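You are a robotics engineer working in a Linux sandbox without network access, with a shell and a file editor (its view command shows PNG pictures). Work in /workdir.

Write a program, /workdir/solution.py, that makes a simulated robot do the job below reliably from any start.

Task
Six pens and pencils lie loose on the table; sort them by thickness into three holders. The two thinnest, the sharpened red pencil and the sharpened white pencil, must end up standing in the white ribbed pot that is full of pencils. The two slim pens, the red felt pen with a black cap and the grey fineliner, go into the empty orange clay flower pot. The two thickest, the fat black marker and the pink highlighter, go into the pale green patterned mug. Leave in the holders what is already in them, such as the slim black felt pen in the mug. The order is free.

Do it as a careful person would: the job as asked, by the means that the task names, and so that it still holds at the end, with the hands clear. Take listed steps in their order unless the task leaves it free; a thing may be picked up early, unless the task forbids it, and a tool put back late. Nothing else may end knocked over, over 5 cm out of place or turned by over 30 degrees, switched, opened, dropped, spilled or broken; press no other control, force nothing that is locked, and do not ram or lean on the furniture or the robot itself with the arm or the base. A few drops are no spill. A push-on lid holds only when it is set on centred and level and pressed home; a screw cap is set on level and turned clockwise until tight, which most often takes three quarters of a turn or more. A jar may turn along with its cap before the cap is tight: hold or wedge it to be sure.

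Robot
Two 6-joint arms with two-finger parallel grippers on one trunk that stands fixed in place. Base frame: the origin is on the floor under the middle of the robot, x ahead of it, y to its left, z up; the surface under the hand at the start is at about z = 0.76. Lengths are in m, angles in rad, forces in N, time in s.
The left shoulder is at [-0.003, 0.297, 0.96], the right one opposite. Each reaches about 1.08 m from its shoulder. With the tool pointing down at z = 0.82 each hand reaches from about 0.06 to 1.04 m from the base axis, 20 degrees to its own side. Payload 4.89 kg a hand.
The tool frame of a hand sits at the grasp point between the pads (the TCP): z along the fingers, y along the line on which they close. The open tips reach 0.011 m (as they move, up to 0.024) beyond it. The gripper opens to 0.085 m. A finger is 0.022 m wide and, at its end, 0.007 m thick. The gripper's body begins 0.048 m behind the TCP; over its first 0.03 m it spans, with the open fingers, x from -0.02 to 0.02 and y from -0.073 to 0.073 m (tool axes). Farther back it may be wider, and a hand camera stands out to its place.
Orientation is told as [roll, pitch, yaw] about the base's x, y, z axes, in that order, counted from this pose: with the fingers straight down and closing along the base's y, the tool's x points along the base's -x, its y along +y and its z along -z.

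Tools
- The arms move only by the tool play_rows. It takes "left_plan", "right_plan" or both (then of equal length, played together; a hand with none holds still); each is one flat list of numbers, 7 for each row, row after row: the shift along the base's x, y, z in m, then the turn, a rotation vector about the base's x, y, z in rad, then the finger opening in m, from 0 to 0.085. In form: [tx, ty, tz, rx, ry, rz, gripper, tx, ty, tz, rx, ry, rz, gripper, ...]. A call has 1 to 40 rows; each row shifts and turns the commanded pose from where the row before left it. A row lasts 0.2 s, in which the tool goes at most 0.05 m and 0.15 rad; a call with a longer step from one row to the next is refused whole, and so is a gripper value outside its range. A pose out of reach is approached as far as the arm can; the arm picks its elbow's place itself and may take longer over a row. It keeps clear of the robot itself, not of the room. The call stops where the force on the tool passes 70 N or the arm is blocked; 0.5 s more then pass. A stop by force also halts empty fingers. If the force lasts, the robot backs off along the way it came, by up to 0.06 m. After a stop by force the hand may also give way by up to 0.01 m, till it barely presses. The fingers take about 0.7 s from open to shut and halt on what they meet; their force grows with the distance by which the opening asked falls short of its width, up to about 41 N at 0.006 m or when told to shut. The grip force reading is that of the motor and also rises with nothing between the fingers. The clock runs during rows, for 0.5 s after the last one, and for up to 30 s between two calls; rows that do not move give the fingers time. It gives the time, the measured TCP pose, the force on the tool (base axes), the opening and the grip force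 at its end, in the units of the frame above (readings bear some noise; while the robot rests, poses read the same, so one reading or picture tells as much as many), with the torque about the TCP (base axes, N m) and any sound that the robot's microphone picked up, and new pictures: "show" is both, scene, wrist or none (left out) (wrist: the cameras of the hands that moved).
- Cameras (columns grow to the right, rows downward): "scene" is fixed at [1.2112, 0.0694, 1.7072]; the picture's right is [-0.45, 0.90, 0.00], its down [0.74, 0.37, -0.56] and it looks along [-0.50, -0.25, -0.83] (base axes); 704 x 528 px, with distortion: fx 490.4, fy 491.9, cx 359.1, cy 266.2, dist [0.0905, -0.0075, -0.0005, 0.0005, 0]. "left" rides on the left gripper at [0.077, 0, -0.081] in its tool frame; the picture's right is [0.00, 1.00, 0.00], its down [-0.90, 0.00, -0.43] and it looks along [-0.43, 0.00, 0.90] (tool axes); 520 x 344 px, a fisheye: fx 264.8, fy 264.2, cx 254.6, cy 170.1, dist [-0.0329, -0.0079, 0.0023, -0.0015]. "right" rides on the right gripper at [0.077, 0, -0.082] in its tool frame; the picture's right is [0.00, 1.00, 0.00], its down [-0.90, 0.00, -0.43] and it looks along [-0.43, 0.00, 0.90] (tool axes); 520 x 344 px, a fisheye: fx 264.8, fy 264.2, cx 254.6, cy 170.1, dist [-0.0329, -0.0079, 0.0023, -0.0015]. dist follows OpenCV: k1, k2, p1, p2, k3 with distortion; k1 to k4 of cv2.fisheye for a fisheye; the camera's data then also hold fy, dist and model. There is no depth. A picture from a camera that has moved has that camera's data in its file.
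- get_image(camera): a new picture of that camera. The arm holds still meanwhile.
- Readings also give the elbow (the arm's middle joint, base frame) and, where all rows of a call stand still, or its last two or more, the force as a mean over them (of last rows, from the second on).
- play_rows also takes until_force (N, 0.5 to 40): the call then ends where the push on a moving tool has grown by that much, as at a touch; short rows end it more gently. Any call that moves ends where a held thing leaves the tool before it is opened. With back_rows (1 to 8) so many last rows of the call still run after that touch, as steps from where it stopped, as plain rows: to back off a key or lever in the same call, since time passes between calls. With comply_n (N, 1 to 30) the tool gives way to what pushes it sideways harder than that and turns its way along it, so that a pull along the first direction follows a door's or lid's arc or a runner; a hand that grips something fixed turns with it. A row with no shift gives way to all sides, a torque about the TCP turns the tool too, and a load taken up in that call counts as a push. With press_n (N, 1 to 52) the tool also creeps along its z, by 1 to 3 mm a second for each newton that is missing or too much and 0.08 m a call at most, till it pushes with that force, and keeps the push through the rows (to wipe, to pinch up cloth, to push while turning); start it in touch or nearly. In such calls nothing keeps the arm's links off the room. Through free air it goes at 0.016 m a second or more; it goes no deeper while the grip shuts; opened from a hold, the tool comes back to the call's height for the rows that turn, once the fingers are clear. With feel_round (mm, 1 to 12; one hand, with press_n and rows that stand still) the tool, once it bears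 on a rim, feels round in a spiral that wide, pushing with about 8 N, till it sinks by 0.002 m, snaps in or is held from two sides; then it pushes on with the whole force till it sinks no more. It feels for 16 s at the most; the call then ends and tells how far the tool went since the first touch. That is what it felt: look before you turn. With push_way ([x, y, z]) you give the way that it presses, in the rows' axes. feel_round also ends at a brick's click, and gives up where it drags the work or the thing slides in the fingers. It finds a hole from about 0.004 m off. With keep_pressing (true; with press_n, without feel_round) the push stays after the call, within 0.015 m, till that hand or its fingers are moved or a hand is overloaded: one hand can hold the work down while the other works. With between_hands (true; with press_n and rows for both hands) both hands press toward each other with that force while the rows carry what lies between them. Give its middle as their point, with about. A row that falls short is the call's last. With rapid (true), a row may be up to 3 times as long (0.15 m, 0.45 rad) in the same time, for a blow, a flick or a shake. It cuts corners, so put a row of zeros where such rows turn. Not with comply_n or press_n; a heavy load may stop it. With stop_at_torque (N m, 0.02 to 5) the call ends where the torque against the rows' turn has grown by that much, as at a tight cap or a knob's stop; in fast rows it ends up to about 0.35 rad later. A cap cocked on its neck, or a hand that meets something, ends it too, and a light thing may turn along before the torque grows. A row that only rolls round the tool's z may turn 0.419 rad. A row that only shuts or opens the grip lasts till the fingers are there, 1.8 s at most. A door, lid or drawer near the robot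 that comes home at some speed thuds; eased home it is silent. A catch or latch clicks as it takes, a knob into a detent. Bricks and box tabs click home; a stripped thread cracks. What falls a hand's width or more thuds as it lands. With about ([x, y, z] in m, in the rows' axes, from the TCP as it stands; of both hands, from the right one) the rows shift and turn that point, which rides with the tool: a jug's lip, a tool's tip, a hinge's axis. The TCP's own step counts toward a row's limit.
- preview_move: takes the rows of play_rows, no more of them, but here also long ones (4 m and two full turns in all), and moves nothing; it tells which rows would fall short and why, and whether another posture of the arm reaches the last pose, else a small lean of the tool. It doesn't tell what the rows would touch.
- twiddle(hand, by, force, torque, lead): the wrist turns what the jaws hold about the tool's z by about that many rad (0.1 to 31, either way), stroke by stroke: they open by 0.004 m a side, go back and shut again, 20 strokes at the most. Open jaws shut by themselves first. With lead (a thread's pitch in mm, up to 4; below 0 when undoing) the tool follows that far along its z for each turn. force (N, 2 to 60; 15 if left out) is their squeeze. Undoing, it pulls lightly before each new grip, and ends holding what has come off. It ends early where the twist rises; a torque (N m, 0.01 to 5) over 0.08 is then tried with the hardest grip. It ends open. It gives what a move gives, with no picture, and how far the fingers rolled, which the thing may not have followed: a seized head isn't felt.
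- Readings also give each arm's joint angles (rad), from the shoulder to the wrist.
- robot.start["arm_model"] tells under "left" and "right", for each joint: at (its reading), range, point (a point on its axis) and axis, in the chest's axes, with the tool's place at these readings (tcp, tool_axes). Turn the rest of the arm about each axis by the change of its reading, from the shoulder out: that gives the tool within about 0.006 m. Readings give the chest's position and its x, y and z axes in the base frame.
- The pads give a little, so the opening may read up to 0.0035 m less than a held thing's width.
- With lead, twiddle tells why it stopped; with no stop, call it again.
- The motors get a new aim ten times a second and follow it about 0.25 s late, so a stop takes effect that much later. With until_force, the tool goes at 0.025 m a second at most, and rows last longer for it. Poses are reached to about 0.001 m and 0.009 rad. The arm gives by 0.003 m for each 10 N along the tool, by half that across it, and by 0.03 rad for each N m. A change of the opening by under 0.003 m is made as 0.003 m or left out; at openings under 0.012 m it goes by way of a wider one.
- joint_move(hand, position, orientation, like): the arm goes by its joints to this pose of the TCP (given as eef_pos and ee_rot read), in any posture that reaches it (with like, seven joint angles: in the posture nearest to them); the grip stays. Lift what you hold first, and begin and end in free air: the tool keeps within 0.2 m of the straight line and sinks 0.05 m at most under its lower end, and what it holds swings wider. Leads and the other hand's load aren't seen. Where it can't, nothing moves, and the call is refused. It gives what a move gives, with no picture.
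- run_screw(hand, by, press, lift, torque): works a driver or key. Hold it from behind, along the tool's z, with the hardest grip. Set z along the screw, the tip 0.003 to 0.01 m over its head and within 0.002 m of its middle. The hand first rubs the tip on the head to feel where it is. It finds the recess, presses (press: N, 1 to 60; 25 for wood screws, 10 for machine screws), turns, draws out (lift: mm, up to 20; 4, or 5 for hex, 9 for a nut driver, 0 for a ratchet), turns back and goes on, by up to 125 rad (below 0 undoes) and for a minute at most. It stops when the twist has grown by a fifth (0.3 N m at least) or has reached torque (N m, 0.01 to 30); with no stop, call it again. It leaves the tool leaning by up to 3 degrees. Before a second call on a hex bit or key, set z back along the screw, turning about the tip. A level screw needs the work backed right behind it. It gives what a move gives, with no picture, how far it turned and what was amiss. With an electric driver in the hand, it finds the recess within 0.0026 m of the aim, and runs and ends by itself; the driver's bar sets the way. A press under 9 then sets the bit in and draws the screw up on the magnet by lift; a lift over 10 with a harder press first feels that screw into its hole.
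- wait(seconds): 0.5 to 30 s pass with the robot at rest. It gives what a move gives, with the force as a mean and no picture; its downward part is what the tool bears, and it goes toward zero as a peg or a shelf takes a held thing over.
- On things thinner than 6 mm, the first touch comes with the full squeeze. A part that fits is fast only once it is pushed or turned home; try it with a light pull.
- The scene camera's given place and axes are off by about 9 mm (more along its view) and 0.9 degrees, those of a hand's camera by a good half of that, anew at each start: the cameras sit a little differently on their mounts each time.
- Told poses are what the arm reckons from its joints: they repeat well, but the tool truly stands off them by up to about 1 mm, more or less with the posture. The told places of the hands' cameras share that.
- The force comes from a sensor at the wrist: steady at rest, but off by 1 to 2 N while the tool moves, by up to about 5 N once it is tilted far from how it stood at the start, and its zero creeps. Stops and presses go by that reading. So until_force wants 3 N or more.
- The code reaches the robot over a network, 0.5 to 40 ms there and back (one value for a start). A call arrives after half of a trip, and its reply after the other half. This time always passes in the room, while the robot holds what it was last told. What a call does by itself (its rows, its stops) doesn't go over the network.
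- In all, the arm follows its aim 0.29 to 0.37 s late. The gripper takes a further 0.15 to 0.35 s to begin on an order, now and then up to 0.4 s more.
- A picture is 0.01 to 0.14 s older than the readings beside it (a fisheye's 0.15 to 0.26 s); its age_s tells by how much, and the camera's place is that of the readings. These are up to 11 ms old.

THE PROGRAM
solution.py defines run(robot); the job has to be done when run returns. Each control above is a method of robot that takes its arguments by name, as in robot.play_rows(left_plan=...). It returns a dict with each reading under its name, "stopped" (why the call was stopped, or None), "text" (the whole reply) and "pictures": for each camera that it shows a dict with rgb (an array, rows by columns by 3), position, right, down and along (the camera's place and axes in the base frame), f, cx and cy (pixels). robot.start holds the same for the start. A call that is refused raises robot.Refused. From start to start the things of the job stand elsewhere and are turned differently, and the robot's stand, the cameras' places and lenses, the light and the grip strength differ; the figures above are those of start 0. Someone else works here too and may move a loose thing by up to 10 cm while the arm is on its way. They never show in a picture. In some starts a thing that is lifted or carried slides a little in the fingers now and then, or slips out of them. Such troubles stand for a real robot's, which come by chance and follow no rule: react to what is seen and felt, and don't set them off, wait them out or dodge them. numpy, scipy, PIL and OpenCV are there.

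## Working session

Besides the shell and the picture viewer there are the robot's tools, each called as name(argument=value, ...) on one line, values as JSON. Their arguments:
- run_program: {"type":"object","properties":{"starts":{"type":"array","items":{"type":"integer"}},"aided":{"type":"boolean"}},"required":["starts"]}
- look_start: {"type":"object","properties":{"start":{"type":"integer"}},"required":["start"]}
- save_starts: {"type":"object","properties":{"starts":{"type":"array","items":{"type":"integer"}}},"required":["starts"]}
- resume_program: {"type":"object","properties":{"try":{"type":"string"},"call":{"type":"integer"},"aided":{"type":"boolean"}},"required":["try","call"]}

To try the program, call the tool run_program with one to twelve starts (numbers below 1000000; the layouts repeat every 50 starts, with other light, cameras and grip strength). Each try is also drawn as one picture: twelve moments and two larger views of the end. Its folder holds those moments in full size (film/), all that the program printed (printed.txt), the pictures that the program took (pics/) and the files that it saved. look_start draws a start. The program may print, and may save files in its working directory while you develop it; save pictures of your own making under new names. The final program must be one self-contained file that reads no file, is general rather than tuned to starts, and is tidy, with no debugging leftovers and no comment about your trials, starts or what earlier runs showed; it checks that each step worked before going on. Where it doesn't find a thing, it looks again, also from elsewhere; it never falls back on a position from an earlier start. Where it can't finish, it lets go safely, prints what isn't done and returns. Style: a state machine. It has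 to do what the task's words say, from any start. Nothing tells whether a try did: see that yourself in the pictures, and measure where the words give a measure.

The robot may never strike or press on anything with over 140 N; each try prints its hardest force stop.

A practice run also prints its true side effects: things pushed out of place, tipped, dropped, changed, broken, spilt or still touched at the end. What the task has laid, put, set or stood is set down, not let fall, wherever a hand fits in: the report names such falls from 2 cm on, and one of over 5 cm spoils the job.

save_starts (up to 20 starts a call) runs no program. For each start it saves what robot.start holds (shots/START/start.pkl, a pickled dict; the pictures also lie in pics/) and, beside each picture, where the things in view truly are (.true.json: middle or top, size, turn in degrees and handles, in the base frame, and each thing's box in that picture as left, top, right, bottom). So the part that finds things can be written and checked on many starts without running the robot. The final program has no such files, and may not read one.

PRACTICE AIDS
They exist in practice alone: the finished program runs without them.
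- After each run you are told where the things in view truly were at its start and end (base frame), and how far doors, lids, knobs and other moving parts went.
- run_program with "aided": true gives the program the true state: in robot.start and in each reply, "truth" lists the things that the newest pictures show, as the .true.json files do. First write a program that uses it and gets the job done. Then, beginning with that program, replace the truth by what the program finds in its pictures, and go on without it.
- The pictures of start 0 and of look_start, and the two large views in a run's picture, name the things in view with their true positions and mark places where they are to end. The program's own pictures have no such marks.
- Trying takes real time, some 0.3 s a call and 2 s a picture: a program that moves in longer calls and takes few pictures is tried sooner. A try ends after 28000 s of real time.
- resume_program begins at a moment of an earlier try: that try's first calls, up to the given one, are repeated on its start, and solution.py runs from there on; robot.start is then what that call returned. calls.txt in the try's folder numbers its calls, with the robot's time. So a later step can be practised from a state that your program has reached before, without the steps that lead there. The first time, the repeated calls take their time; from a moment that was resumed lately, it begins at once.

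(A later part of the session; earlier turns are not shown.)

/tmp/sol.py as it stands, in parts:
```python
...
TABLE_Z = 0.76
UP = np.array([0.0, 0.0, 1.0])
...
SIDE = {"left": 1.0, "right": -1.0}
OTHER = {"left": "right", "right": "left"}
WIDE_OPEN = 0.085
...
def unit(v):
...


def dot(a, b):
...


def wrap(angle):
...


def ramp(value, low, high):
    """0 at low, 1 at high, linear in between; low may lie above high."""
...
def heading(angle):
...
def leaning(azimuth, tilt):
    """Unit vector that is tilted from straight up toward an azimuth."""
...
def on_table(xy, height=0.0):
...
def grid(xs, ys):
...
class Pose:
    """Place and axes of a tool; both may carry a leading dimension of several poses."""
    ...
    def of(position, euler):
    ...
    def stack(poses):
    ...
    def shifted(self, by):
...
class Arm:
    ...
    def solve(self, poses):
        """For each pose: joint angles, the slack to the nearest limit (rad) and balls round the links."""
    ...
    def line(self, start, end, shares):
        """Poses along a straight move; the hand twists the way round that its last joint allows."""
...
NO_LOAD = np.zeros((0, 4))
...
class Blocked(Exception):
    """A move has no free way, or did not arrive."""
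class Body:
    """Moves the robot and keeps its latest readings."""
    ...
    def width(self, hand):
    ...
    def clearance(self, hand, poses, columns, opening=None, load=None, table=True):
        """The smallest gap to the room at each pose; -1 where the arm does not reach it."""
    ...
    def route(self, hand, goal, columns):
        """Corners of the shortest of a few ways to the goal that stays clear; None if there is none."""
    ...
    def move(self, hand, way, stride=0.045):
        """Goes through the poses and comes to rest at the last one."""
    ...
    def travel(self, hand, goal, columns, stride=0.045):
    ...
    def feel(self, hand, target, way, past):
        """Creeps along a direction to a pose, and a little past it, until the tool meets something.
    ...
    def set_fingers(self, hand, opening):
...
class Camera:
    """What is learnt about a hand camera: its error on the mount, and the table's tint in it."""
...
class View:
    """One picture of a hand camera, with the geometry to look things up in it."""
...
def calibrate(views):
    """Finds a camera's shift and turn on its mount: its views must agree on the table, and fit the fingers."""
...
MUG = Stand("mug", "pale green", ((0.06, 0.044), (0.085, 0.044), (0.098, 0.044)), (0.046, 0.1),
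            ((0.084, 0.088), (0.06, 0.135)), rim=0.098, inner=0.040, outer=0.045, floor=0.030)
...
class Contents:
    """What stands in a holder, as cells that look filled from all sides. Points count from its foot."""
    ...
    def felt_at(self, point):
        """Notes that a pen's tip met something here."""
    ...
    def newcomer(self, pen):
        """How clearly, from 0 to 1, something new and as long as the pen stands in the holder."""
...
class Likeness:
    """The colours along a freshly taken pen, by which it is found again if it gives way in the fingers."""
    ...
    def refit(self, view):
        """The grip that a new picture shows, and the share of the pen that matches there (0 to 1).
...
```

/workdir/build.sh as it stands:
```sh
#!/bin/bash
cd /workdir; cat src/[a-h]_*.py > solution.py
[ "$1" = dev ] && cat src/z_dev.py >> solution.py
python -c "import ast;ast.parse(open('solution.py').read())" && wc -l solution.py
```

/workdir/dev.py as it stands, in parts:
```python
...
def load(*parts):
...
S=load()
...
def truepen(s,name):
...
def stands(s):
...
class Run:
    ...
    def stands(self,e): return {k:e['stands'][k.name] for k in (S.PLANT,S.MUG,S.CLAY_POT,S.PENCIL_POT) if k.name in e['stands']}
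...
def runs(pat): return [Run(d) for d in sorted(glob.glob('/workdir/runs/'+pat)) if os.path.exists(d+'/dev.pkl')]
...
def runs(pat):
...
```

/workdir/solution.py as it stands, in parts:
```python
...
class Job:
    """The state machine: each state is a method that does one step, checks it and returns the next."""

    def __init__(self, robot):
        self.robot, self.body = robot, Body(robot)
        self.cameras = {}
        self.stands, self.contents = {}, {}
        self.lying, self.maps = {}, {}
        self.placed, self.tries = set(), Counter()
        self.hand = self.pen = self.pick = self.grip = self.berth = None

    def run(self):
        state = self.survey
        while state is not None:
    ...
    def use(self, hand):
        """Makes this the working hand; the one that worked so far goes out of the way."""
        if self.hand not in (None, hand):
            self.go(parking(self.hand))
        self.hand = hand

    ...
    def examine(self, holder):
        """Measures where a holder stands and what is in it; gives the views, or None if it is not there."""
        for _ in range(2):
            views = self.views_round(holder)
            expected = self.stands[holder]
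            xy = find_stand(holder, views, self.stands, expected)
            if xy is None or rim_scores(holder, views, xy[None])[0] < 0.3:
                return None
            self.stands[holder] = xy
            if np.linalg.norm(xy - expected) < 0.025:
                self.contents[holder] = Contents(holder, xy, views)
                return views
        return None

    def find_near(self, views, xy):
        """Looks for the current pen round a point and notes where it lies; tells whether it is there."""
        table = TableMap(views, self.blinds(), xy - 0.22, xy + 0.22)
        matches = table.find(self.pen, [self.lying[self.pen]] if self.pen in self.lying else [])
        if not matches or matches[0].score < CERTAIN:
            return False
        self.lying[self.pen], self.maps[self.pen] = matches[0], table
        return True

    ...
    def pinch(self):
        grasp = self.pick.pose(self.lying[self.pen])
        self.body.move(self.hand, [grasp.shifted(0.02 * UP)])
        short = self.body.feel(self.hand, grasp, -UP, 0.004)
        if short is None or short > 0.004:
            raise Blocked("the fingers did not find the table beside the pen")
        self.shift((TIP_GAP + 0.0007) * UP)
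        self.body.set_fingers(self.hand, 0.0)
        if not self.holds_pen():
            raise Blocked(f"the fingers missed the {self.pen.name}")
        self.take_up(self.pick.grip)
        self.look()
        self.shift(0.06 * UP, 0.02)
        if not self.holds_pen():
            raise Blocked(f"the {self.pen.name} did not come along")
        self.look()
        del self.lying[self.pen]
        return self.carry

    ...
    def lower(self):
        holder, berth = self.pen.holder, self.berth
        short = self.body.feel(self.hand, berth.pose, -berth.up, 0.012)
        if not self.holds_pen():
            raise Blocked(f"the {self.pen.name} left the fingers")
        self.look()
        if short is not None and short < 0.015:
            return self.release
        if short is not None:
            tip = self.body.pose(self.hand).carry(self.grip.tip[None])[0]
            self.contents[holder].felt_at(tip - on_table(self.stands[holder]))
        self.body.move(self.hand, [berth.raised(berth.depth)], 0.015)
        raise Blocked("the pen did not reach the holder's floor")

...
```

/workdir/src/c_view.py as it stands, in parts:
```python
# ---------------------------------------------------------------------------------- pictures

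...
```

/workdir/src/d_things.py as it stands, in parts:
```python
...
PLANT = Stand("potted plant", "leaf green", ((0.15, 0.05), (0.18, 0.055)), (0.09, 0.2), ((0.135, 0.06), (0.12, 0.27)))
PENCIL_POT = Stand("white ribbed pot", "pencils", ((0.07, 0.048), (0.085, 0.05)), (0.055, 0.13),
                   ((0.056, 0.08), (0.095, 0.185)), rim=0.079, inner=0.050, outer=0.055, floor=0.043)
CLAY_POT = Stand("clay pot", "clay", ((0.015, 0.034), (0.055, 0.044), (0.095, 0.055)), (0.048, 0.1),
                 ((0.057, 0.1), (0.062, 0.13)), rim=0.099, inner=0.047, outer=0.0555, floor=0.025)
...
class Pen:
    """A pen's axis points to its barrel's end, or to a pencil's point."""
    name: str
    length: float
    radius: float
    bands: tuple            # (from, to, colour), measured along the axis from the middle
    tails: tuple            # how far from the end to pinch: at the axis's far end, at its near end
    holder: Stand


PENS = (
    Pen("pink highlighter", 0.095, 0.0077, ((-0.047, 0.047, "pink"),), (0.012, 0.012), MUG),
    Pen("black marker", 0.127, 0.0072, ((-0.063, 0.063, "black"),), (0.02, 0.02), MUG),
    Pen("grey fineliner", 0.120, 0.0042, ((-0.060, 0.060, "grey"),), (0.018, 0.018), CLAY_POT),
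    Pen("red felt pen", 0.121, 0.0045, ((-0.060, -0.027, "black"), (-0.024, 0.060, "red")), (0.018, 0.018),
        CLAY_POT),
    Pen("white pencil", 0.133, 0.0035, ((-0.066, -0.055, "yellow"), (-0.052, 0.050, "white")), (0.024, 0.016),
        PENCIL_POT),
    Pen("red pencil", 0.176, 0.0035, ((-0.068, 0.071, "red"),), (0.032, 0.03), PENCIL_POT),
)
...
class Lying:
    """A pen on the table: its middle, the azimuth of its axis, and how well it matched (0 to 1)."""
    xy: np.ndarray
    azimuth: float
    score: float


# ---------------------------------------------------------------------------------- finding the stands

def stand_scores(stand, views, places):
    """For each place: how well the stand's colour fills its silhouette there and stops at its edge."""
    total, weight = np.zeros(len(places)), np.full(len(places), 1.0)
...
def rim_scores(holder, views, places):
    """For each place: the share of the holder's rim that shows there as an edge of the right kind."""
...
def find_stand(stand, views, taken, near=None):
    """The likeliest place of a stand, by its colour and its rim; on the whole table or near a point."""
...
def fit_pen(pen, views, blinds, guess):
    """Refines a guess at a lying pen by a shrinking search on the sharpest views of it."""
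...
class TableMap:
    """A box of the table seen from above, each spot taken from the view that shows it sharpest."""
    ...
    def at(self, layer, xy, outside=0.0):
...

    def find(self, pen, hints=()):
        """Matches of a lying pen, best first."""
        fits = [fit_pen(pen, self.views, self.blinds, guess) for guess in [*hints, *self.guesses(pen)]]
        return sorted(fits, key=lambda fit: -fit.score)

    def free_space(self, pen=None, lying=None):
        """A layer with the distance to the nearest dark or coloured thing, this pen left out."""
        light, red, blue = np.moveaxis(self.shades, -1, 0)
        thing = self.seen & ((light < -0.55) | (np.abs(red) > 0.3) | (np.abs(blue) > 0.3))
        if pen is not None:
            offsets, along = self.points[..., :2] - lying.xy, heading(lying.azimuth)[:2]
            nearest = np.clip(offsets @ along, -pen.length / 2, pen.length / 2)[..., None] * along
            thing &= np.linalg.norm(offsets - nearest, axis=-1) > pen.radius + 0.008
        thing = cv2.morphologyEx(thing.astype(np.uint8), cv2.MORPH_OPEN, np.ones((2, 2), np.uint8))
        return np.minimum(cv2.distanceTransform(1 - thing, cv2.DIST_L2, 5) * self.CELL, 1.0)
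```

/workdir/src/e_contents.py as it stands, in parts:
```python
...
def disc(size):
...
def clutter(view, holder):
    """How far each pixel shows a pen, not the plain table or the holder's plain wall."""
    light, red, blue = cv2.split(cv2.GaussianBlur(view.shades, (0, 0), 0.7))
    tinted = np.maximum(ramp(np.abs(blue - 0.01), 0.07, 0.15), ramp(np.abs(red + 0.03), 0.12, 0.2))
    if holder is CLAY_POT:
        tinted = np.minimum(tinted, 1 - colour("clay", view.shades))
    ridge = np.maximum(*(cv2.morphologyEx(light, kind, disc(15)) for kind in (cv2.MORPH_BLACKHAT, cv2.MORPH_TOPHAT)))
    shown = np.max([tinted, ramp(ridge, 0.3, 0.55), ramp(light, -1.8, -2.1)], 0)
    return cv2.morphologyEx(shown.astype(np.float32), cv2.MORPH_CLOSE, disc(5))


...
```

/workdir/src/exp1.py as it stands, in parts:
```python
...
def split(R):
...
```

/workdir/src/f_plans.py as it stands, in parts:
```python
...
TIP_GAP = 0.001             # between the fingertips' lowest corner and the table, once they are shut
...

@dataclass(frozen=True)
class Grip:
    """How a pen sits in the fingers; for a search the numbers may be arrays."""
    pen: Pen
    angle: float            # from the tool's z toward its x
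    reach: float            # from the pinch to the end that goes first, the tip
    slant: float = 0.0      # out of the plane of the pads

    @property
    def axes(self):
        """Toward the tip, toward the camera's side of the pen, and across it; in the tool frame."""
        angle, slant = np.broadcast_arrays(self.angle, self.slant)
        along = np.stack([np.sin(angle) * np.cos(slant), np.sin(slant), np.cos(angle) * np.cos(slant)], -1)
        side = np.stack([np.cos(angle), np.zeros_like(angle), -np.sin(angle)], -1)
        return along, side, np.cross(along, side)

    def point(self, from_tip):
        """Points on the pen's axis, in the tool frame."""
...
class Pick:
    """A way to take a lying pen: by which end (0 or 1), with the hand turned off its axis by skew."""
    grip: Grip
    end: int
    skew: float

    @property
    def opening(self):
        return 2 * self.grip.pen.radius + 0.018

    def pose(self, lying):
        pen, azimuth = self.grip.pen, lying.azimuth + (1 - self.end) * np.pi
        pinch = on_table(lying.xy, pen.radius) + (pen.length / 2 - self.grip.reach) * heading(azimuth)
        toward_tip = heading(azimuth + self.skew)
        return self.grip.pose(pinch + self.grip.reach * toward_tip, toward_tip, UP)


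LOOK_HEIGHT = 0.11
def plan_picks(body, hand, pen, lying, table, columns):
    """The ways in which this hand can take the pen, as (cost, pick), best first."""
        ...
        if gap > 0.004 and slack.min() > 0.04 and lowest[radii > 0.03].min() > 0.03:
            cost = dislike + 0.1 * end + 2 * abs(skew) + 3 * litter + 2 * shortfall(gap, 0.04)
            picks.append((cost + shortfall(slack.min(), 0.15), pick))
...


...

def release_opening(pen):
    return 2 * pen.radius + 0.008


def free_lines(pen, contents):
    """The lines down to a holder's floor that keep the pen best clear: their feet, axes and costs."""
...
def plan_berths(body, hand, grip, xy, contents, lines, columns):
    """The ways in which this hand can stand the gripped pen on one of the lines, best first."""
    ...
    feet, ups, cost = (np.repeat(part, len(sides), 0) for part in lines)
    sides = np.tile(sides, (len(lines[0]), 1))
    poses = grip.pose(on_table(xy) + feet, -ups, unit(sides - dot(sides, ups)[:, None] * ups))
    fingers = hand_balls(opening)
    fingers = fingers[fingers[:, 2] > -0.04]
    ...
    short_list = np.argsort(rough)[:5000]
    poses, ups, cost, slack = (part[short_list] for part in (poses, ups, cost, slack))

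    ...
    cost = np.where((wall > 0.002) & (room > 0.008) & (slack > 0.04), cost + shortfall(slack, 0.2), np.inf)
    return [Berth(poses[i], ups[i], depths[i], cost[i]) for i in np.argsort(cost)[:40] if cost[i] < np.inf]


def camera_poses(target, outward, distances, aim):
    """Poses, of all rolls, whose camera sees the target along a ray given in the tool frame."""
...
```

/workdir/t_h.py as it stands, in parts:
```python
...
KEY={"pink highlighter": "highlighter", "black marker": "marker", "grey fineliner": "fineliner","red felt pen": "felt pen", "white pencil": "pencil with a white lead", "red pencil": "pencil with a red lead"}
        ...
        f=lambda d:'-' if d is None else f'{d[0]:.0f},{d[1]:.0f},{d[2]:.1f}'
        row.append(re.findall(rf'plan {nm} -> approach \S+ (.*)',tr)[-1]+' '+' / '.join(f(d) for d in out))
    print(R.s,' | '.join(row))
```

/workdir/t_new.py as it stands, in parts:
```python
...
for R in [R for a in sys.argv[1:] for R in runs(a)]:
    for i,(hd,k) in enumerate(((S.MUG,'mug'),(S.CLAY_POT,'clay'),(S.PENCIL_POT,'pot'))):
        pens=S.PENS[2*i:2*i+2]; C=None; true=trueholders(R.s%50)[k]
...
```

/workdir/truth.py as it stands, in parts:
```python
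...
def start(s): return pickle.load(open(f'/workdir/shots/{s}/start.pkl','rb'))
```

View /workdir/v/x.png

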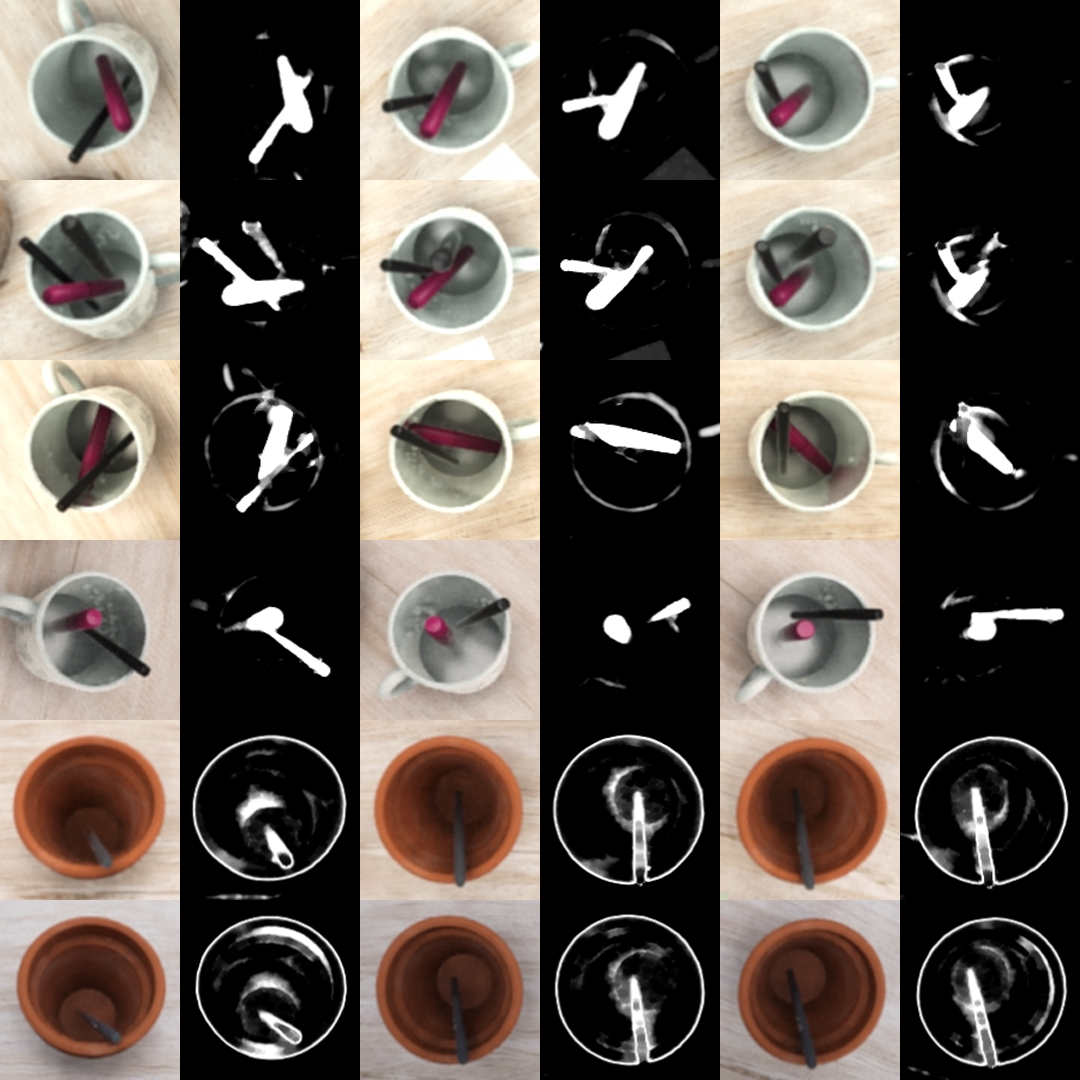

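```bash
cd /workdir; python - <<'E'
s=open('src/e_contents.py').read()
a=s.index('    ridge = np.maximum('); b=s.index('    return cv2.morphologyEx(shown')
s=s[:a]+'''    size, faintest = (27, 0.16) if holder is MUG else (15, 0.3)
    ridge = np.maximum(*(cv2.morphologyEx(light, kind, disc(size)) for kind in (cv2.MORPH_BLACKHAT, cv2.MORPH_TOPHAT)))
    shown = np.max([tinted, ramp(ridge / faintest, 1.0, 1.8), ramp(light, -1.8, -2.1)], 0)
'''+s[b:]
open('src/e_contents.py','w').write(s)
E
python t_x.py; sed -i "s/for i,(hd,k) in enumerate(((S.MUG,'mug'),(S.CLAY_POT,'clay'),(S.PENCIL_POT,'pot'))):/for i,(hd,k) in enumerate(((S.MUG,'mug'),)):/" t_new.py; python t_new.py '009*' '010*' '011*'; grep -h "lower" runs/01[01]*/trace.txt | awk '{for(i=1;i<=NF;i++) if($i=="short") print $3,$4,$(i+1)}' | sort | awk '{k=$1" "$2; a[k]=a[k]" "$3} END{for(k in a) print k,a[k]}'
```

```text
pink highlighter [0.89 0.89 0.92 0.97 0.99 0.99 0.99] [20.  3.]
black marker [0.65 0.8  0.83 0.94 0.96 0.96 0.98] [  11. 2222.]
grey fineliner  -0.2 -0.4 -0.5 -0.9 0.4 0.7 0.7 1.1 1.7 1.9 2.4 2.5 3.1 3.4 3.4 5.2
black marker  -0.1 -0.9 -1.0 -1.1 -1.5 -1.5 -2.0 -2.9 0.1 0.6 1.0 1.1 1.2 1.2 1.7 2.1
white pencil  -0.1 -0.9 -1.0 -1.4 -3.1 -4.7 0.7 0.8 1.0 1.1 1.3 1.3 1.8 1.9 2.7 3.7
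red pencil  -1.0 -1.4 -2.3 -2.4 -2.7 -3.3 -3.6 -4.8 -5.0 -5.0 -5.2 0.3 0.7 0.8 2.0 208.8 3.1
pink highlighter  -0.2 -2.0 -2.4 -2.5 0.0 0.2 0.3 0.3 1.3 1.3 1.5 2.1 2.6 2.7 3.1 3.2
red felt  -0.1 -0.3 -0.6 -0.8 -0.9 -1.1 0.0 0.2 1.2 1.2 1.5 1.6 2.0 2.2 2.5 2.8
```

```bash
cd /workdir; python - <<'E'
s=open('src/d_things.py').read()
s=s.replace('''    holder: Stand


PENS''','''    holder: Stand
    sharpened: bool = False


PENS''')
s=s.replace('''(0.024, 0.016),
        PENCIL_POT),''','''(0.024, 0.016),
        PENCIL_POT, True),''')
s=s.replace('''((-0.068, 0.071, "red"),), (0.032, 0.03), PENCIL_POT),''','''((-0.069, 0.070, "red"),), (0.032, 0.03), PENCIL_POT, True),''')
a=s.index('    def find(self, pen, hints'); b=s.index('    def free_space')
s=s[:a]+'''    def wood_ahead(self, pen, lying):
        """How much more like bare wood a pencil looks at the far end of its axis than at the near one."""
        ends = lying.xy + np.outer([1, -1], (pen.length / 2 - 0.011) * heading(lying.azimuth)[:2])
        wood = self.at(np.where(self.seen, self.shades[..., 1] - self.shades[..., 2], np.nan), ends[None])[0]
        return np.nan_to_num(wood[0] - wood[1])

    def find(self, pen, least, before=None):
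        """Where the pen lies, or None; one that looks alike both ways keeps the heading that it had before."""
        guesses = self.guesses(pen) + ([before] if before else [])
        best = max((fit_pen(pen, self.views, self.blinds, guess) for guess in guesses),
                   key=lambda fit: fit.score, default=None)
        if best is None or best.score < least:
            return None
        if len(pen.bands) == 1:
            agreement = 0.1 * np.cos(best.azimuth - before.azimuth) if before else 0.0
            if agreement + pen.sharpened * self.wood_ahead(pen, best) < 0:
                best.azimuth += np.pi
        return best

'''+s[b:]
s=s.replace('''    score: float


# ---------------------------------------------------------------------------------- finding the stands''','''    score: float

    def close_to(self, other):
        return np.linalg.norm(self.xy - other.xy) < 0.012 and abs(wrap(self.azimuth - other.azimuth)) < 0.08


# ---------------------------------------------------------------------------------- finding the stands''')
open('src/d_things.py','w').write(s)

s=open('src/f_plans.py').read()
s=s.replace("cost = dislike + 0.1 * end + 2 * abs(skew)","cost = dislike + (0.8 if pen.sharpened else 0.1) * end + 2 * abs(skew)")
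s=s.replace('''    """A way to take a lying pen: by which end (0 or 1), with the hand turned off its axis by skew."""''','''    """A way to take a lying pen: by the end that its axis points to (0) or the other (1), off that axis by skew."""''')
a=s.index('@dataclass\nclass Berth'); b=s.index('def release_opening')
s=s[:a]+'''@dataclass
class Berth:
    """Where a pen is to stand: the place of its tip on the floor, its upward axis and the hand's side of it."""
    foot: np.ndarray
    up: np.ndarray
    side: np.ndarray
    depth: float            # from where the tip is clear of everything in the holder to the floor
    cost: float

    def pose(self, grip, raised=0.0):
        return grip.pose(self.foot + raised * self.up, -self.up, self.side)

    def entry(self, grip):
        return self.pose(grip, self.depth)


'''+s[b:]
s=s.replace('''    sides = np.tile(sides, (len(lines[0]), 1))
    poses = grip.pose(on_table(xy) + feet, -ups, unit(sides - dot(sides, ups)[:, None] * ups))
''','''    feet, sides = on_table(xy) + feet, np.tile(sides, (len(lines[0]), 1))
    sides = unit(sides - dot(sides, ups)[:, None] * ups)
    poses = grip.pose(feet, -ups, sides)
''')
s=s.replace("poses, ups, cost, slack = (part[short_list] for part in (poses, ups, cost, slack))","poses, feet, ups, sides, cost, slack = (part[short_list] for part in (poses, feet, ups, sides, cost, slack))")
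s=s.replace("return [Berth(poses[i], ups[i], depths[i], cost[i]) for i in np.argsort(cost)[:40] if cost[i] < np.inf]","return [Berth(feet[i], ups[i], sides[i], depths[i], cost[i]) for i in np.argsort(cost)[:40] if cost[i] < np.inf]")
open('src/f_plans.py','w').write(s)
E
cat > src/h_job.py <<'E'

# ---------------------------------------------------------------------------------- the job

# Hand poses from which the table is surveyed: x, y, pitch and yaw (degrees), all at one height.
SURVEY_HEIGHT = 1.08
SURVEY = {"left": [(0.70, 0.20, 0, 20), (0.70, 0.48, 0, -20), (0.42, 0.22, 18, 0), (0.40, 0.52, 18, 0)],
          "right": [(0.72, -0.45, 0, 20), (0.74, -0.18, 0, -20), (0.42, -0.10, 18, 0), (0.40, -0.42, 18, 0)]}
# Changes to all of them, for looking again from elsewhere when something was not found.
SURVEY_CHANGES = [(0.0, 0.0, 0, 0), (0.16, -0.1, 0, 15), (0.12, 0.13, 0, -15), (-0.06, 0.0, 10, 0)]
# Azimuth (from the robot's side) and tilt, in degrees, of the views into a holder.
SIGHTS = [(0, 20), (120, 16), (240, 16)]
SIGHTS_IF_CROWDED = [(0, 20), (90, 18), (0, 3), (180, 18), (270, 18)]

MAX_TRIES = 5               # for each pen
MAX_STEPS = 250
LIKELY, CERTAIN = 0.35, 0.7     # matches of a lying pen
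RIM_SEEN = 0.33


def parking(hand):
    return Pose.of([0.35, 0.6 * SIDE[hand], 1.1], [0.0, 0.0, 0.0])


class Job:
    """The state machine: each state is a method that does one step, checks it and returns the next.

    survey -> choose -> plan -> approach -> pinch -> sight -> carry -> aim -> lower -> release -> confirm -> choose
    A step that fails leads to recover; choose ends in finish when no pen is left to try.
    """

    def __init__(self, robot):
        self.robot, self.body = robot, Body(robot)
        self.cameras = {}
        self.stands, self.contents = {}, {}
        self.lying, self.maps = {}, {}
        self.placed, self.tries, self.failed_surveys = set(), Counter(), 0
        self.hand = self.pen = self.pick = self.grasp = self.grip = self.likeness = self.berth = None

    def run(self):
        state = self.survey
        for _ in range(MAX_STEPS):
            if state == self.finish:
                break
            state = self.step(state)
        if self.holds_pen():
            self.step(self.put_back)
        self.step(self.finish)
        for pen in PENS:
            if pen not in self.placed:
                print(f"Not done: the {pen.name} was not seen standing in the {pen.holder.name}.")

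    def step(self, state):
        try:
            return state()
        except (Blocked, self.robot.Refused) as trouble:
            print(f"Trouble in {state.__name__}: {trouble}")
            return self.recover

    # ------------------------------------------------------------------------------ moving and holding

    def columns(self, but=None):
        return [(*xy, radius, TABLE_Z + height) for stand, xy in self.stands.items() if stand is not but
                for radius, height in stand.outline]

    def go(self, pose):
        self.body.travel(self.hand, pose, self.columns())

    def go_to_first(self, poses):
        """Goes to the first of the poses that has a free way to it; gives its number, or None."""
        for number, pose in enumerate(poses):
            way = self.body.route(self.hand, pose, self.columns())
            if way is not None:
                self.body.move(self.hand, way, 0.045 if self.grip is None else 0.035)
                return number
        return None

    def rise(self, by, stride=0.03):
        self.body.move(self.hand, [self.body.pose(self.hand).shifted(by * UP)], stride)

    def use(self, hand):
        """Makes this the working hand; the one that worked so far goes out of the way."""
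        if self.hand not in (None, hand):
            self.go(parking(self.hand))
        self.hand = hand

    def holds_pen(self):
        return self.grip is not None and abs(self.body.width(self.hand) - 2 * self.pen.radius) < 0.003

    def note_grip(self, grip):
        self.grip = grip
        self.body.load[self.hand] = NO_LOAD if grip is None else grip.balls

    def let_go(self, opening):
        self.note_grip(None)
        self.body.set_fingers(self.hand, opening)

    # ------------------------------------------------------------------------------ looking

    def blinds(self):
        return [(*xy, stand.body[0], TABLE_Z + stand.body[1]) for stand, xy in self.stands.items()]

    def look(self):
        picture = self.robot.get_image(camera=self.hand)["pictures"][self.hand]
        return View(picture, self.body.width(self.hand), self.cameras.get(self.hand, Camera()),
                    self.body.load[self.hand])

    def views_of_table(self):
        """The working hand's views of its half of the table; the first ones also calibrate its camera."""
        views, change = [], SURVEY_CHANGES[self.failed_surveys % len(SURVEY_CHANGES)]
        for x, y, pitch, yaw in np.add(SURVEY[self.hand], change):
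            if self.go_to_first([Pose.of([x, y, SURVEY_HEIGHT], np.radians([0, pitch, yaw]))]) is not None:
                views.append(self.look())
        if self.hand not in self.cameras:
            views.append(View(self.robot.start["pictures"][self.hand], WIDE_OPEN, Camera()))
            self.cameras[self.hand] = calibrate(views)
            views = [View(view.picture, view.opening, self.cameras[self.hand]) for view in views]
        return views

    def view_into(self, holder, sight=None):
        """A close view down into a holder: from about that azimuth and tilt, or on the way to the berth."""
        xy, arm = self.stands[holder], self.body.arms[self.hand]
        home = np.arctan2(*(arm.base[:2] - xy)[::-1])
        sides = grid(home + np.radians(np.arange(0, 360, 30.0)), np.radians([5.0, 13.0, 20.0, 28.0])).reshape(-1, 2)
        aim = [-0.22, 0.0 if self.grip is None else 0.3, 1.0]
        poses, outward, cost = camera_poses(on_table(xy, 0.07), leaning(*sides.T), (0.25, 0.29, 0.34, 0.38), aim)
        angles = arm.solve(poses)[0]

        def motion(pose):
            return np.linalg.norm(angles - arm.solve(Pose.stack([pose]))[0], axis=1)

        if sight is None:
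            cost = cost + 0.1 * (motion(self.body.pose(self.hand)) ** 2 + motion(self.berth.entry(self.grip)) ** 2)
        else:
            wanted = leaning(home + np.radians(sight[0]), np.radians(sight[1]))
            cost = cost + np.linalg.norm(outward - wanted, axis=1) + 0.03 * motion(self.body.pose(self.hand))
        wherever_it_is = (*xy, 0.16, TABLE_Z + holder.top - 0.01)
        clear = np.flatnonzero(self.body.clearance(self.hand, poses, self.columns() + [wherever_it_is]) > 0.025)
        if self.go_to_first(poses[i] for i in clear[np.argsort(cost[clear])[:8]]) is None:
            return None
        return self.look()

    def examine(self, holder):
        """Measures where a holder stands and what is in it; gives the views, or None if it is not there."""
        before = self.contents.pop(holder, None)
        for _ in range(3):
            sights = SIGHTS_IF_CROWDED if holder is PENCIL_POT else SIGHTS
            views = [view for view in (self.view_into(holder, sight) for sight in sights) if view]
            xy = find_stand(holder, views[-2:], self.stands, self.stands[holder])
            if xy is None or rim_scores(holder, views[-2:], xy[None])[0] < RIM_SEEN:
                return None
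            shift, self.stands[holder] = np.linalg.norm(xy - self.stands[holder]), xy
            if shift < 0.025 and all(rim_scores(holder, [view], xy[None])[0] > 0.7 * RIM_SEEN for view in views):
                self.stands[holder] = fit_rim(holder, views, xy, 0.004)[0]
                self.contents[holder] = Contents(holder, self.stands[holder], views, before)
                return views
        return None

    def find_near(self, views, xy):
        """Looks for the current pen round a point and notes where it lies; tells whether it is there."""
        table = TableMap(views, self.blinds(), xy - 0.22, xy + 0.22)
        lying = table.find(self.pen, CERTAIN, self.lying.pop(self.pen, None))
        if lying:
            self.lying[self.pen], self.maps[self.pen] = lying, table
        return lying is not None

    def follow_grip(self, view):
        """Measures how the pen now sits in the fingers; tells whether it could be made out there."""
        if not self.holds_pen():
            raise Blocked(f"the {self.pen.name} left the fingers")
        grip, match = self.likeness.refit(view)
        if match > 0.4:
            self.note_grip(grip)
        return match > 0.4

    # ------------------------------------------------------------------------------ planning

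    def berths(self, hand, grip, lines):
        holder = self.pen.holder
        return plan_berths(self.body, hand, grip, self.stands[holder], self.contents[holder], lines,
                           self.columns(but=holder))

    def best_way(self, hand):
        """The pick and the berth that together suit this hand best, or None."""
        pen = self.pen
        lines, berths, least, best = free_lines(pen, self.contents[pen.holder]), {}, np.inf, None
        for cost, pick in plan_picks(self.body, hand, pen, self.lying[pen], self.maps[pen], self.columns()):
            if cost + lines[2][0] > least:
                break
            if pick.grip not in berths:
                berths[pick.grip] = self.berths(hand, pick.grip, lines)
            for berth in berths[pick.grip][:1]:
                if cost + berth.cost < least:
                    least, best = cost + berth.cost, (pick, berth)
        return best

    # ------------------------------------------------------------------------------ states

    def survey(self):
        """Finds the stands and the loose pens in views of the whole table."""
        views = []
        for hand in sorted(SIDE, key=lambda name: name != (self.hand or "left")):
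            self.use(hand)
            views += self.views_of_table()
        found = {}
        for stand in (PLANT, CLAY_POT, PENCIL_POT, MUG):
            xy = find_stand(stand, views, found)
            if xy is not None:
                found[stand] = xy
        self.stands.update(found)
        table, wanted = TableMap(views, self.blinds()), [pen for pen in PENS if pen not in self.placed]
        self.lying = {pen: lying for pen in wanted if (lying := table.find(pen, LIKELY))}
        self.maps = dict.fromkeys(self.lying, table)
        complete = all(pen in self.lying and pen.holder in found for pen in wanted)
        self.failed_surveys = 0 if complete else self.failed_surveys + 1
        return self.choose

    def choose(self):
        """Takes on the next pen, and makes sure that its holder has been looked into."""
        left = [pen for pen in PENS if pen not in self.placed and self.tries[pen] < MAX_TRIES]
        known = [pen for pen in left if pen in self.lying and pen.holder in self.stands]
        if not left:
            return self.finish
        if not known:
            self.tries.update(left)
            return self.survey
        self.pen = known[0]
        self.tries[self.pen] += 1
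        self.use("left" if self.stands[self.pen.holder][1] > 0.05 else "right")
        if self.pen.holder not in self.contents and self.examine(self.pen.holder) is None:
            return self.survey
        return self.plan

    def plan(self):
        for hand in (self.hand, OTHER[self.hand]):
            way = self.best_way(hand)
            if way is not None:
                self.pick, self.berth = way
                self.use(hand)
                return self.approach
        raise Blocked(f"neither hand can take the {self.pen.name} to the {self.pen.holder.name}")

    def approach(self):
        """Comes down to the pen in two stages, looking for it anew at each."""
        self.body.opening[self.hand] = self.pick.opening
        self.go(self.pick.pose(self.lying[self.pen]).shifted(LOOK_HEIGHT * UP))
        for height in (0.025, 0.02):
            before = self.lying[self.pen]
            if not self.find_near([self.look()], before.xy):
                raise Blocked(f"the {self.pen.name} is not where it was")
            if not self.lying[self.pen].close_to(before):
                self.rise(max(self.pick.pose(before).p[2] + LOOK_HEIGHT - self.body.pose(self.hand).p[2], 0.0))
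                return self.plan
            self.grasp = self.pick.pose(self.lying[self.pen])
            self.body.move(self.hand, [self.grasp.shifted(height * UP)], 0.03)
        return self.pinch

    def pinch(self):
        """Feels for the table, shuts the fingers just above it and lifts the pen."""
        short = self.body.feel(self.hand, self.grasp, -UP, 0.004)
        if short is None or short > 0.004:
            raise Blocked("the fingers did not find the table beside the pen")
        self.rise(TIP_GAP + 0.0007)
        self.body.set_fingers(self.hand, 0.0)
        self.note_grip(self.pick.grip)
        if not self.holds_pen():
            self.note_grip(None)
            raise Blocked(f"the fingers missed the {self.pen.name}")
        del self.lying[self.pen]
        self.likeness = Likeness(self.look(), self.grip)
        self.rise(0.06, 0.02)
        if not self.holds_pen():
            raise Blocked(f"the {self.pen.name} did not come along")
        return self.sight

    def sight(self):
        """Checks from above that the holder still stands where it was examined."""
        holder = self.pen.holder
        view = self.view_into(holder)
        if view is None:
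            raise Blocked(f"no way to look into the {holder.name}")
        if not self.follow_grip(view):
            return self.put_back
        xy, rim = fit_rim(holder, [view], self.stands[holder], 0.014)
        if rim < RIM_SEEN or np.linalg.norm(xy - self.stands[holder]) > 0.005:
            del self.contents[holder]
            if self.examine(holder) is None:
                return self.put_back
        return self.carry

    def carry(self):
        """Stands the pen upright over the best berth that can be reached."""
        berths = self.berths(self.hand, self.grip, free_lines(self.pen, self.contents[self.pen.holder]))
        number = self.go_to_first(berth.entry(self.grip) for berth in berths)
        if number is None:
            return self.put_back
        self.berth = berths[number]
        return self.aim

    def aim(self):
        """Puts the pen, as it really sits in the fingers, on the berth's line."""
        tip = self.grip.tip
        if not self.follow_grip(self.look()):
            return self.put_back
        if np.linalg.norm(self.grip.tip - tip) > 0.012:
            return self.carry
        self.body.move(self.hand, [self.berth.entry(self.grip)])
        return self.lower

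    def lower(self):
        """Lets the pen down until it touches the holder's floor."""
        holder, berth = self.pen.holder, self.berth
        short = self.body.feel(self.hand, berth.pose(self.grip), -berth.up, 0.012) or 0.0
        if self.holds_pen() and short < 0.02:
            return self.release
        self.contents[holder].felt_at(berth.foot + short * berth.up - on_table(self.stands[holder]))
        self.body.move(self.hand, [berth.entry(self.grip)], 0.015)
        raise Blocked(f"the {self.pen.name} did not reach the holder's floor")

    def release(self):
        grip = self.grip
        self.let_go(release_opening(self.pen))
        self.body.move(self.hand, [self.berth.pose(grip, 0.045)], 0.008)
        self.body.move(self.hand, [self.berth.entry(grip)], 0.03)
        return self.confirm

    def confirm(self):
        """The pen is placed if it shows in the holder and does not lie beside it."""
        holder = self.pen.holder
        views = self.examine(holder)
        if views is not None and not self.find_near(views, self.stands[holder]) \
                and self.contents[holder].newcomer(self.pen) > 0.4:
            self.placed.add(self.pen)
        return self.choose

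    def put_back(self):
        """Lays the pen down where it was taken."""
        self.go(self.grasp.shifted((self.grip.reach + 0.02) * UP))
        self.body.feel(self.hand, self.grasp, -UP, 0.004)
        self.let_go(self.pick.opening)
        self.rise(LOOK_HEIGHT)
        self.find_near([self.look()], self.grasp.p[:2])
        return self.choose

    def recover(self):
        """After a step has failed: tries again with the pen in hand, or frees the hand and looks for the pen."""
        if self.holds_pen():
            self.tries[self.pen] += 1
            if self.tries[self.pen] > MAX_TRIES + 2:
                return self.finish
            return self.sight if self.tries[self.pen] < MAX_TRIES and self.pen.holder in self.contents else self.put_back
        slipped = self.grip is not None
        self.let_go(max(self.body.width(self.hand), 0.03))
        self.rise(np.clip(TABLE_Z + 0.15 - self.body.pose(self.hand).p[2], 0.0, LOOK_HEIGHT))
        if slipped:
            return self.confirm
        if self.pen is not None and self.find_near([self.look()], self.body.pose(self.hand).p[:2]):
            return self.choose
        return self.survey

    def finish(self):
        self.go(parking(self.hand))


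def run(robot):
    Job(robot).run()
E
cat > src/z_dev.py <<'E'


# ======================================================================== development only
import pickle as _pickle, time as _time, traceback as _tb
class _Spy:
    def __init__(self, robot):
        self._r, self.start, self.Refused, self.n, self.calls, self.state = robot, robot.start, robot.Refused, 0, [], ''
    def __getattr__(self, name):
        f = getattr(self._r, name)
        def call(**k):
            self.n += 1
            r = f(**k)
            self.calls.append(dict(n=self.n, name=name, state=self.state, stopped=r.get('stopped'), truth=r.get('truth'),
                                   reading={a: b for a, b in r.items() if a.startswith(('left_', 'right_', 'clock'))},
                                   text=r['text'] if name != 'get_image' and ('sound' in r['text'] or 'thud' in r['text'] or r.get('stopped')) else None))
            return r
        return call
_NOTES = []
def _noted(f, fmt):
    def g(*a, **k):
        r = f(*a, **k); t = fmt(r, *a)
        if t: _NOTES.append(t)
        return r
    return g
Likeness.refit = _noted(Likeness.refit, lambda r, s, v: f"give {((r[0].angle - s.grip.angle) * s.grip.reach + r[0].reach - s.grip.reach) * 1e3:.1f} y {r[0].tip[1] * 1e3:.1f} m {r[1]:.2f}")
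Contents.newcomer = _noted(Contents.newcomer, lambda r, *a: f"new {r:.2f}")
fit_rim = _noted(fit_rim, lambda r, h, v, near, w=0: f"rim {r[1]:.2f} off {np.linalg.norm(r[0] - near) * 1e3:.1f}" if w in (0.014, 0.004) else None)
Body.feel = _noted(Body.feel, lambda r, *a: f"short {r and round(r * 1e3, 1)}")
TableMap.find = _noted(TableMap.find, lambda r, s, p, *a: f"{p.name.split()[-1]}:{r.score:.2f}" if r else None)
class _Dev(Job):
    def __init__(self, robot):
        Job.__init__(self, robot); self.log = []; self.lines = []; self.count = 0
    def say(self, text, loud=False):
        self.lines.append(f"[{self.robot.n}|{self.body.reading['clock']:.0f}s] {text}")
        if loud: print(self.lines[-1])
    def look(self):
        v = Job.look(self); P = self.body.pose(self.hand)
        self.log.append(dict(n=self.robot.n, state=self.robot.state, hand=self.hand, pen=self.pen and self.pen.name,
            pic={k: x for k, x in v.picture.items() if k != 'rgb'}, width=v.opening, load=v.load, pose=(v.tool.p, v.tool.R),
            grip=self.grip and (self.grip.angle, self.grip.reach, self.grip.slant), stands={k.name: x for k, x in self.stands.items()},
            berth=self.berth and (self.berth.foot, self.berth.side, self.berth.up), truth=self.robot.calls[-1]['truth']))
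        return v
    def release(self):
        if self.robot.start.get('truth') and self.pen.sharpened: self.robot.state = 'lower'; self.look(); self.robot.state = 'release'
        return Job.release(self)
    def step(self, state):
        self.robot.state = state.__name__; t = _time.process_time(); self.count += 1
        nxt = Job.step(self, state); extra = ' '.join(_NOTES); _NOTES.clear()
        if state.__name__ == 'plan' and self.pick: extra = f"{self.hand} a{np.degrees(self.pick.grip.angle):.0f} end{self.pick.end} skew{self.pick.skew}"
        if state.__name__ == 'survey': extra += ' ' + str({k.name: np.round(x, 3).tolist() for k, x in self.stands.items()})
        if state.__name__ == 'carry' and self.berth: extra = f"cost {self.berth.cost:.2f} up {np.round(self.berth.up, 2)}"
        self.say(f"{state.__name__} {self.pen and self.pen.name} -> {nxt and nxt.__name__} ({_time.process_time() - t:.1f}s) {extra}")
        return nxt
def run(robot):
    spy = _Spy(robot); job = _JOB(spy)
    try:
        job.run()
    except Exception:
        print(_tb.format_exc()[-1500:])
    finally:
        open('trace.txt', 'w').write('\n'.join(job.lines) + '\n')
        _pickle.dump(dict(looks=job.log, calls=spy.calls, cams={h: (c.mount, c.tint) for h, c in job.cameras.items()}), open('dev.pkl', 'wb'))
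        print('states', job.count, 'tries', [job.tries[p] for p in PENS])
_JOB = _Dev
E
./build.sh dev; cat > t_x.py <<'E'
from t_h import *
pen=S.PENS[5]
for R in runs('009*')+runs('010*'):
    e=[e for e in R.looks if e['pen']==pen.name and e['state']=='approach']; bl=blinds(R.stands(e[0])); out=[]
    c,a=truepen(R.s%50,KEY[pen.name]); 
    for V in ([R.view(x) for x in R.looks if x['state']=='survey'],[R.view(e[0])],[R.view(e[-1])]):
        T=S.TableMap(V,bl,c[:2]-.2,c[:2]+.2); l=T.find(pen,.3); out.append(f"{T.wood_ahead(pen,l):.2f} {S.heading(l.azimuth)@a:+.0f}")
    print(R.s,out)
E
python t_x.py
```

```text
1568 solution.py
1 ['0.30 +1', '0.34 +1', '0.32 +1']
10 ['0.32 +1', '0.35 +1', '0.00 -1']
11 ['0.32 +1', '0.36 +1', '0.46 +1']
12 ['0.28 +1', '0.31 +1', '0.36 +1']
3 ['0.29 +1', '0.33 +1', '0.31 +1']
5 ['0.31 +1', '0.40 +1', '0.45 +1']
6 ['0.30 +1', '0.31 +1', '0.30 +1']
7 ['0.26 +1', '0.28 +1', '0.30 +1']
8 ['0.26 +1', '0.36 +1', '0.00 -1']
9 ['0.31 +1', '0.37 +1', '0.00 -1']
13 ['0.26 +1', '0.35 +1', '0.29 +1']
14 ['0.30 +1', '0.31 +1', '0.34 +1']
15 ['0.26 +1', '0.31 +1', '0.24 +1']
16 ['0.32 +1', '0.39 +1', '0.44 +1']
17 ['0.32 +1', '0.37 +1', '0.00 -1']
18 ['0.33 +1', '0.45 +1', '0.48 +1']
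19 ['0.28 +1', '0.36 +1', '0.39 +1']
20 ['0.31 +1', '0.35 +1', '0.45 +1']
```

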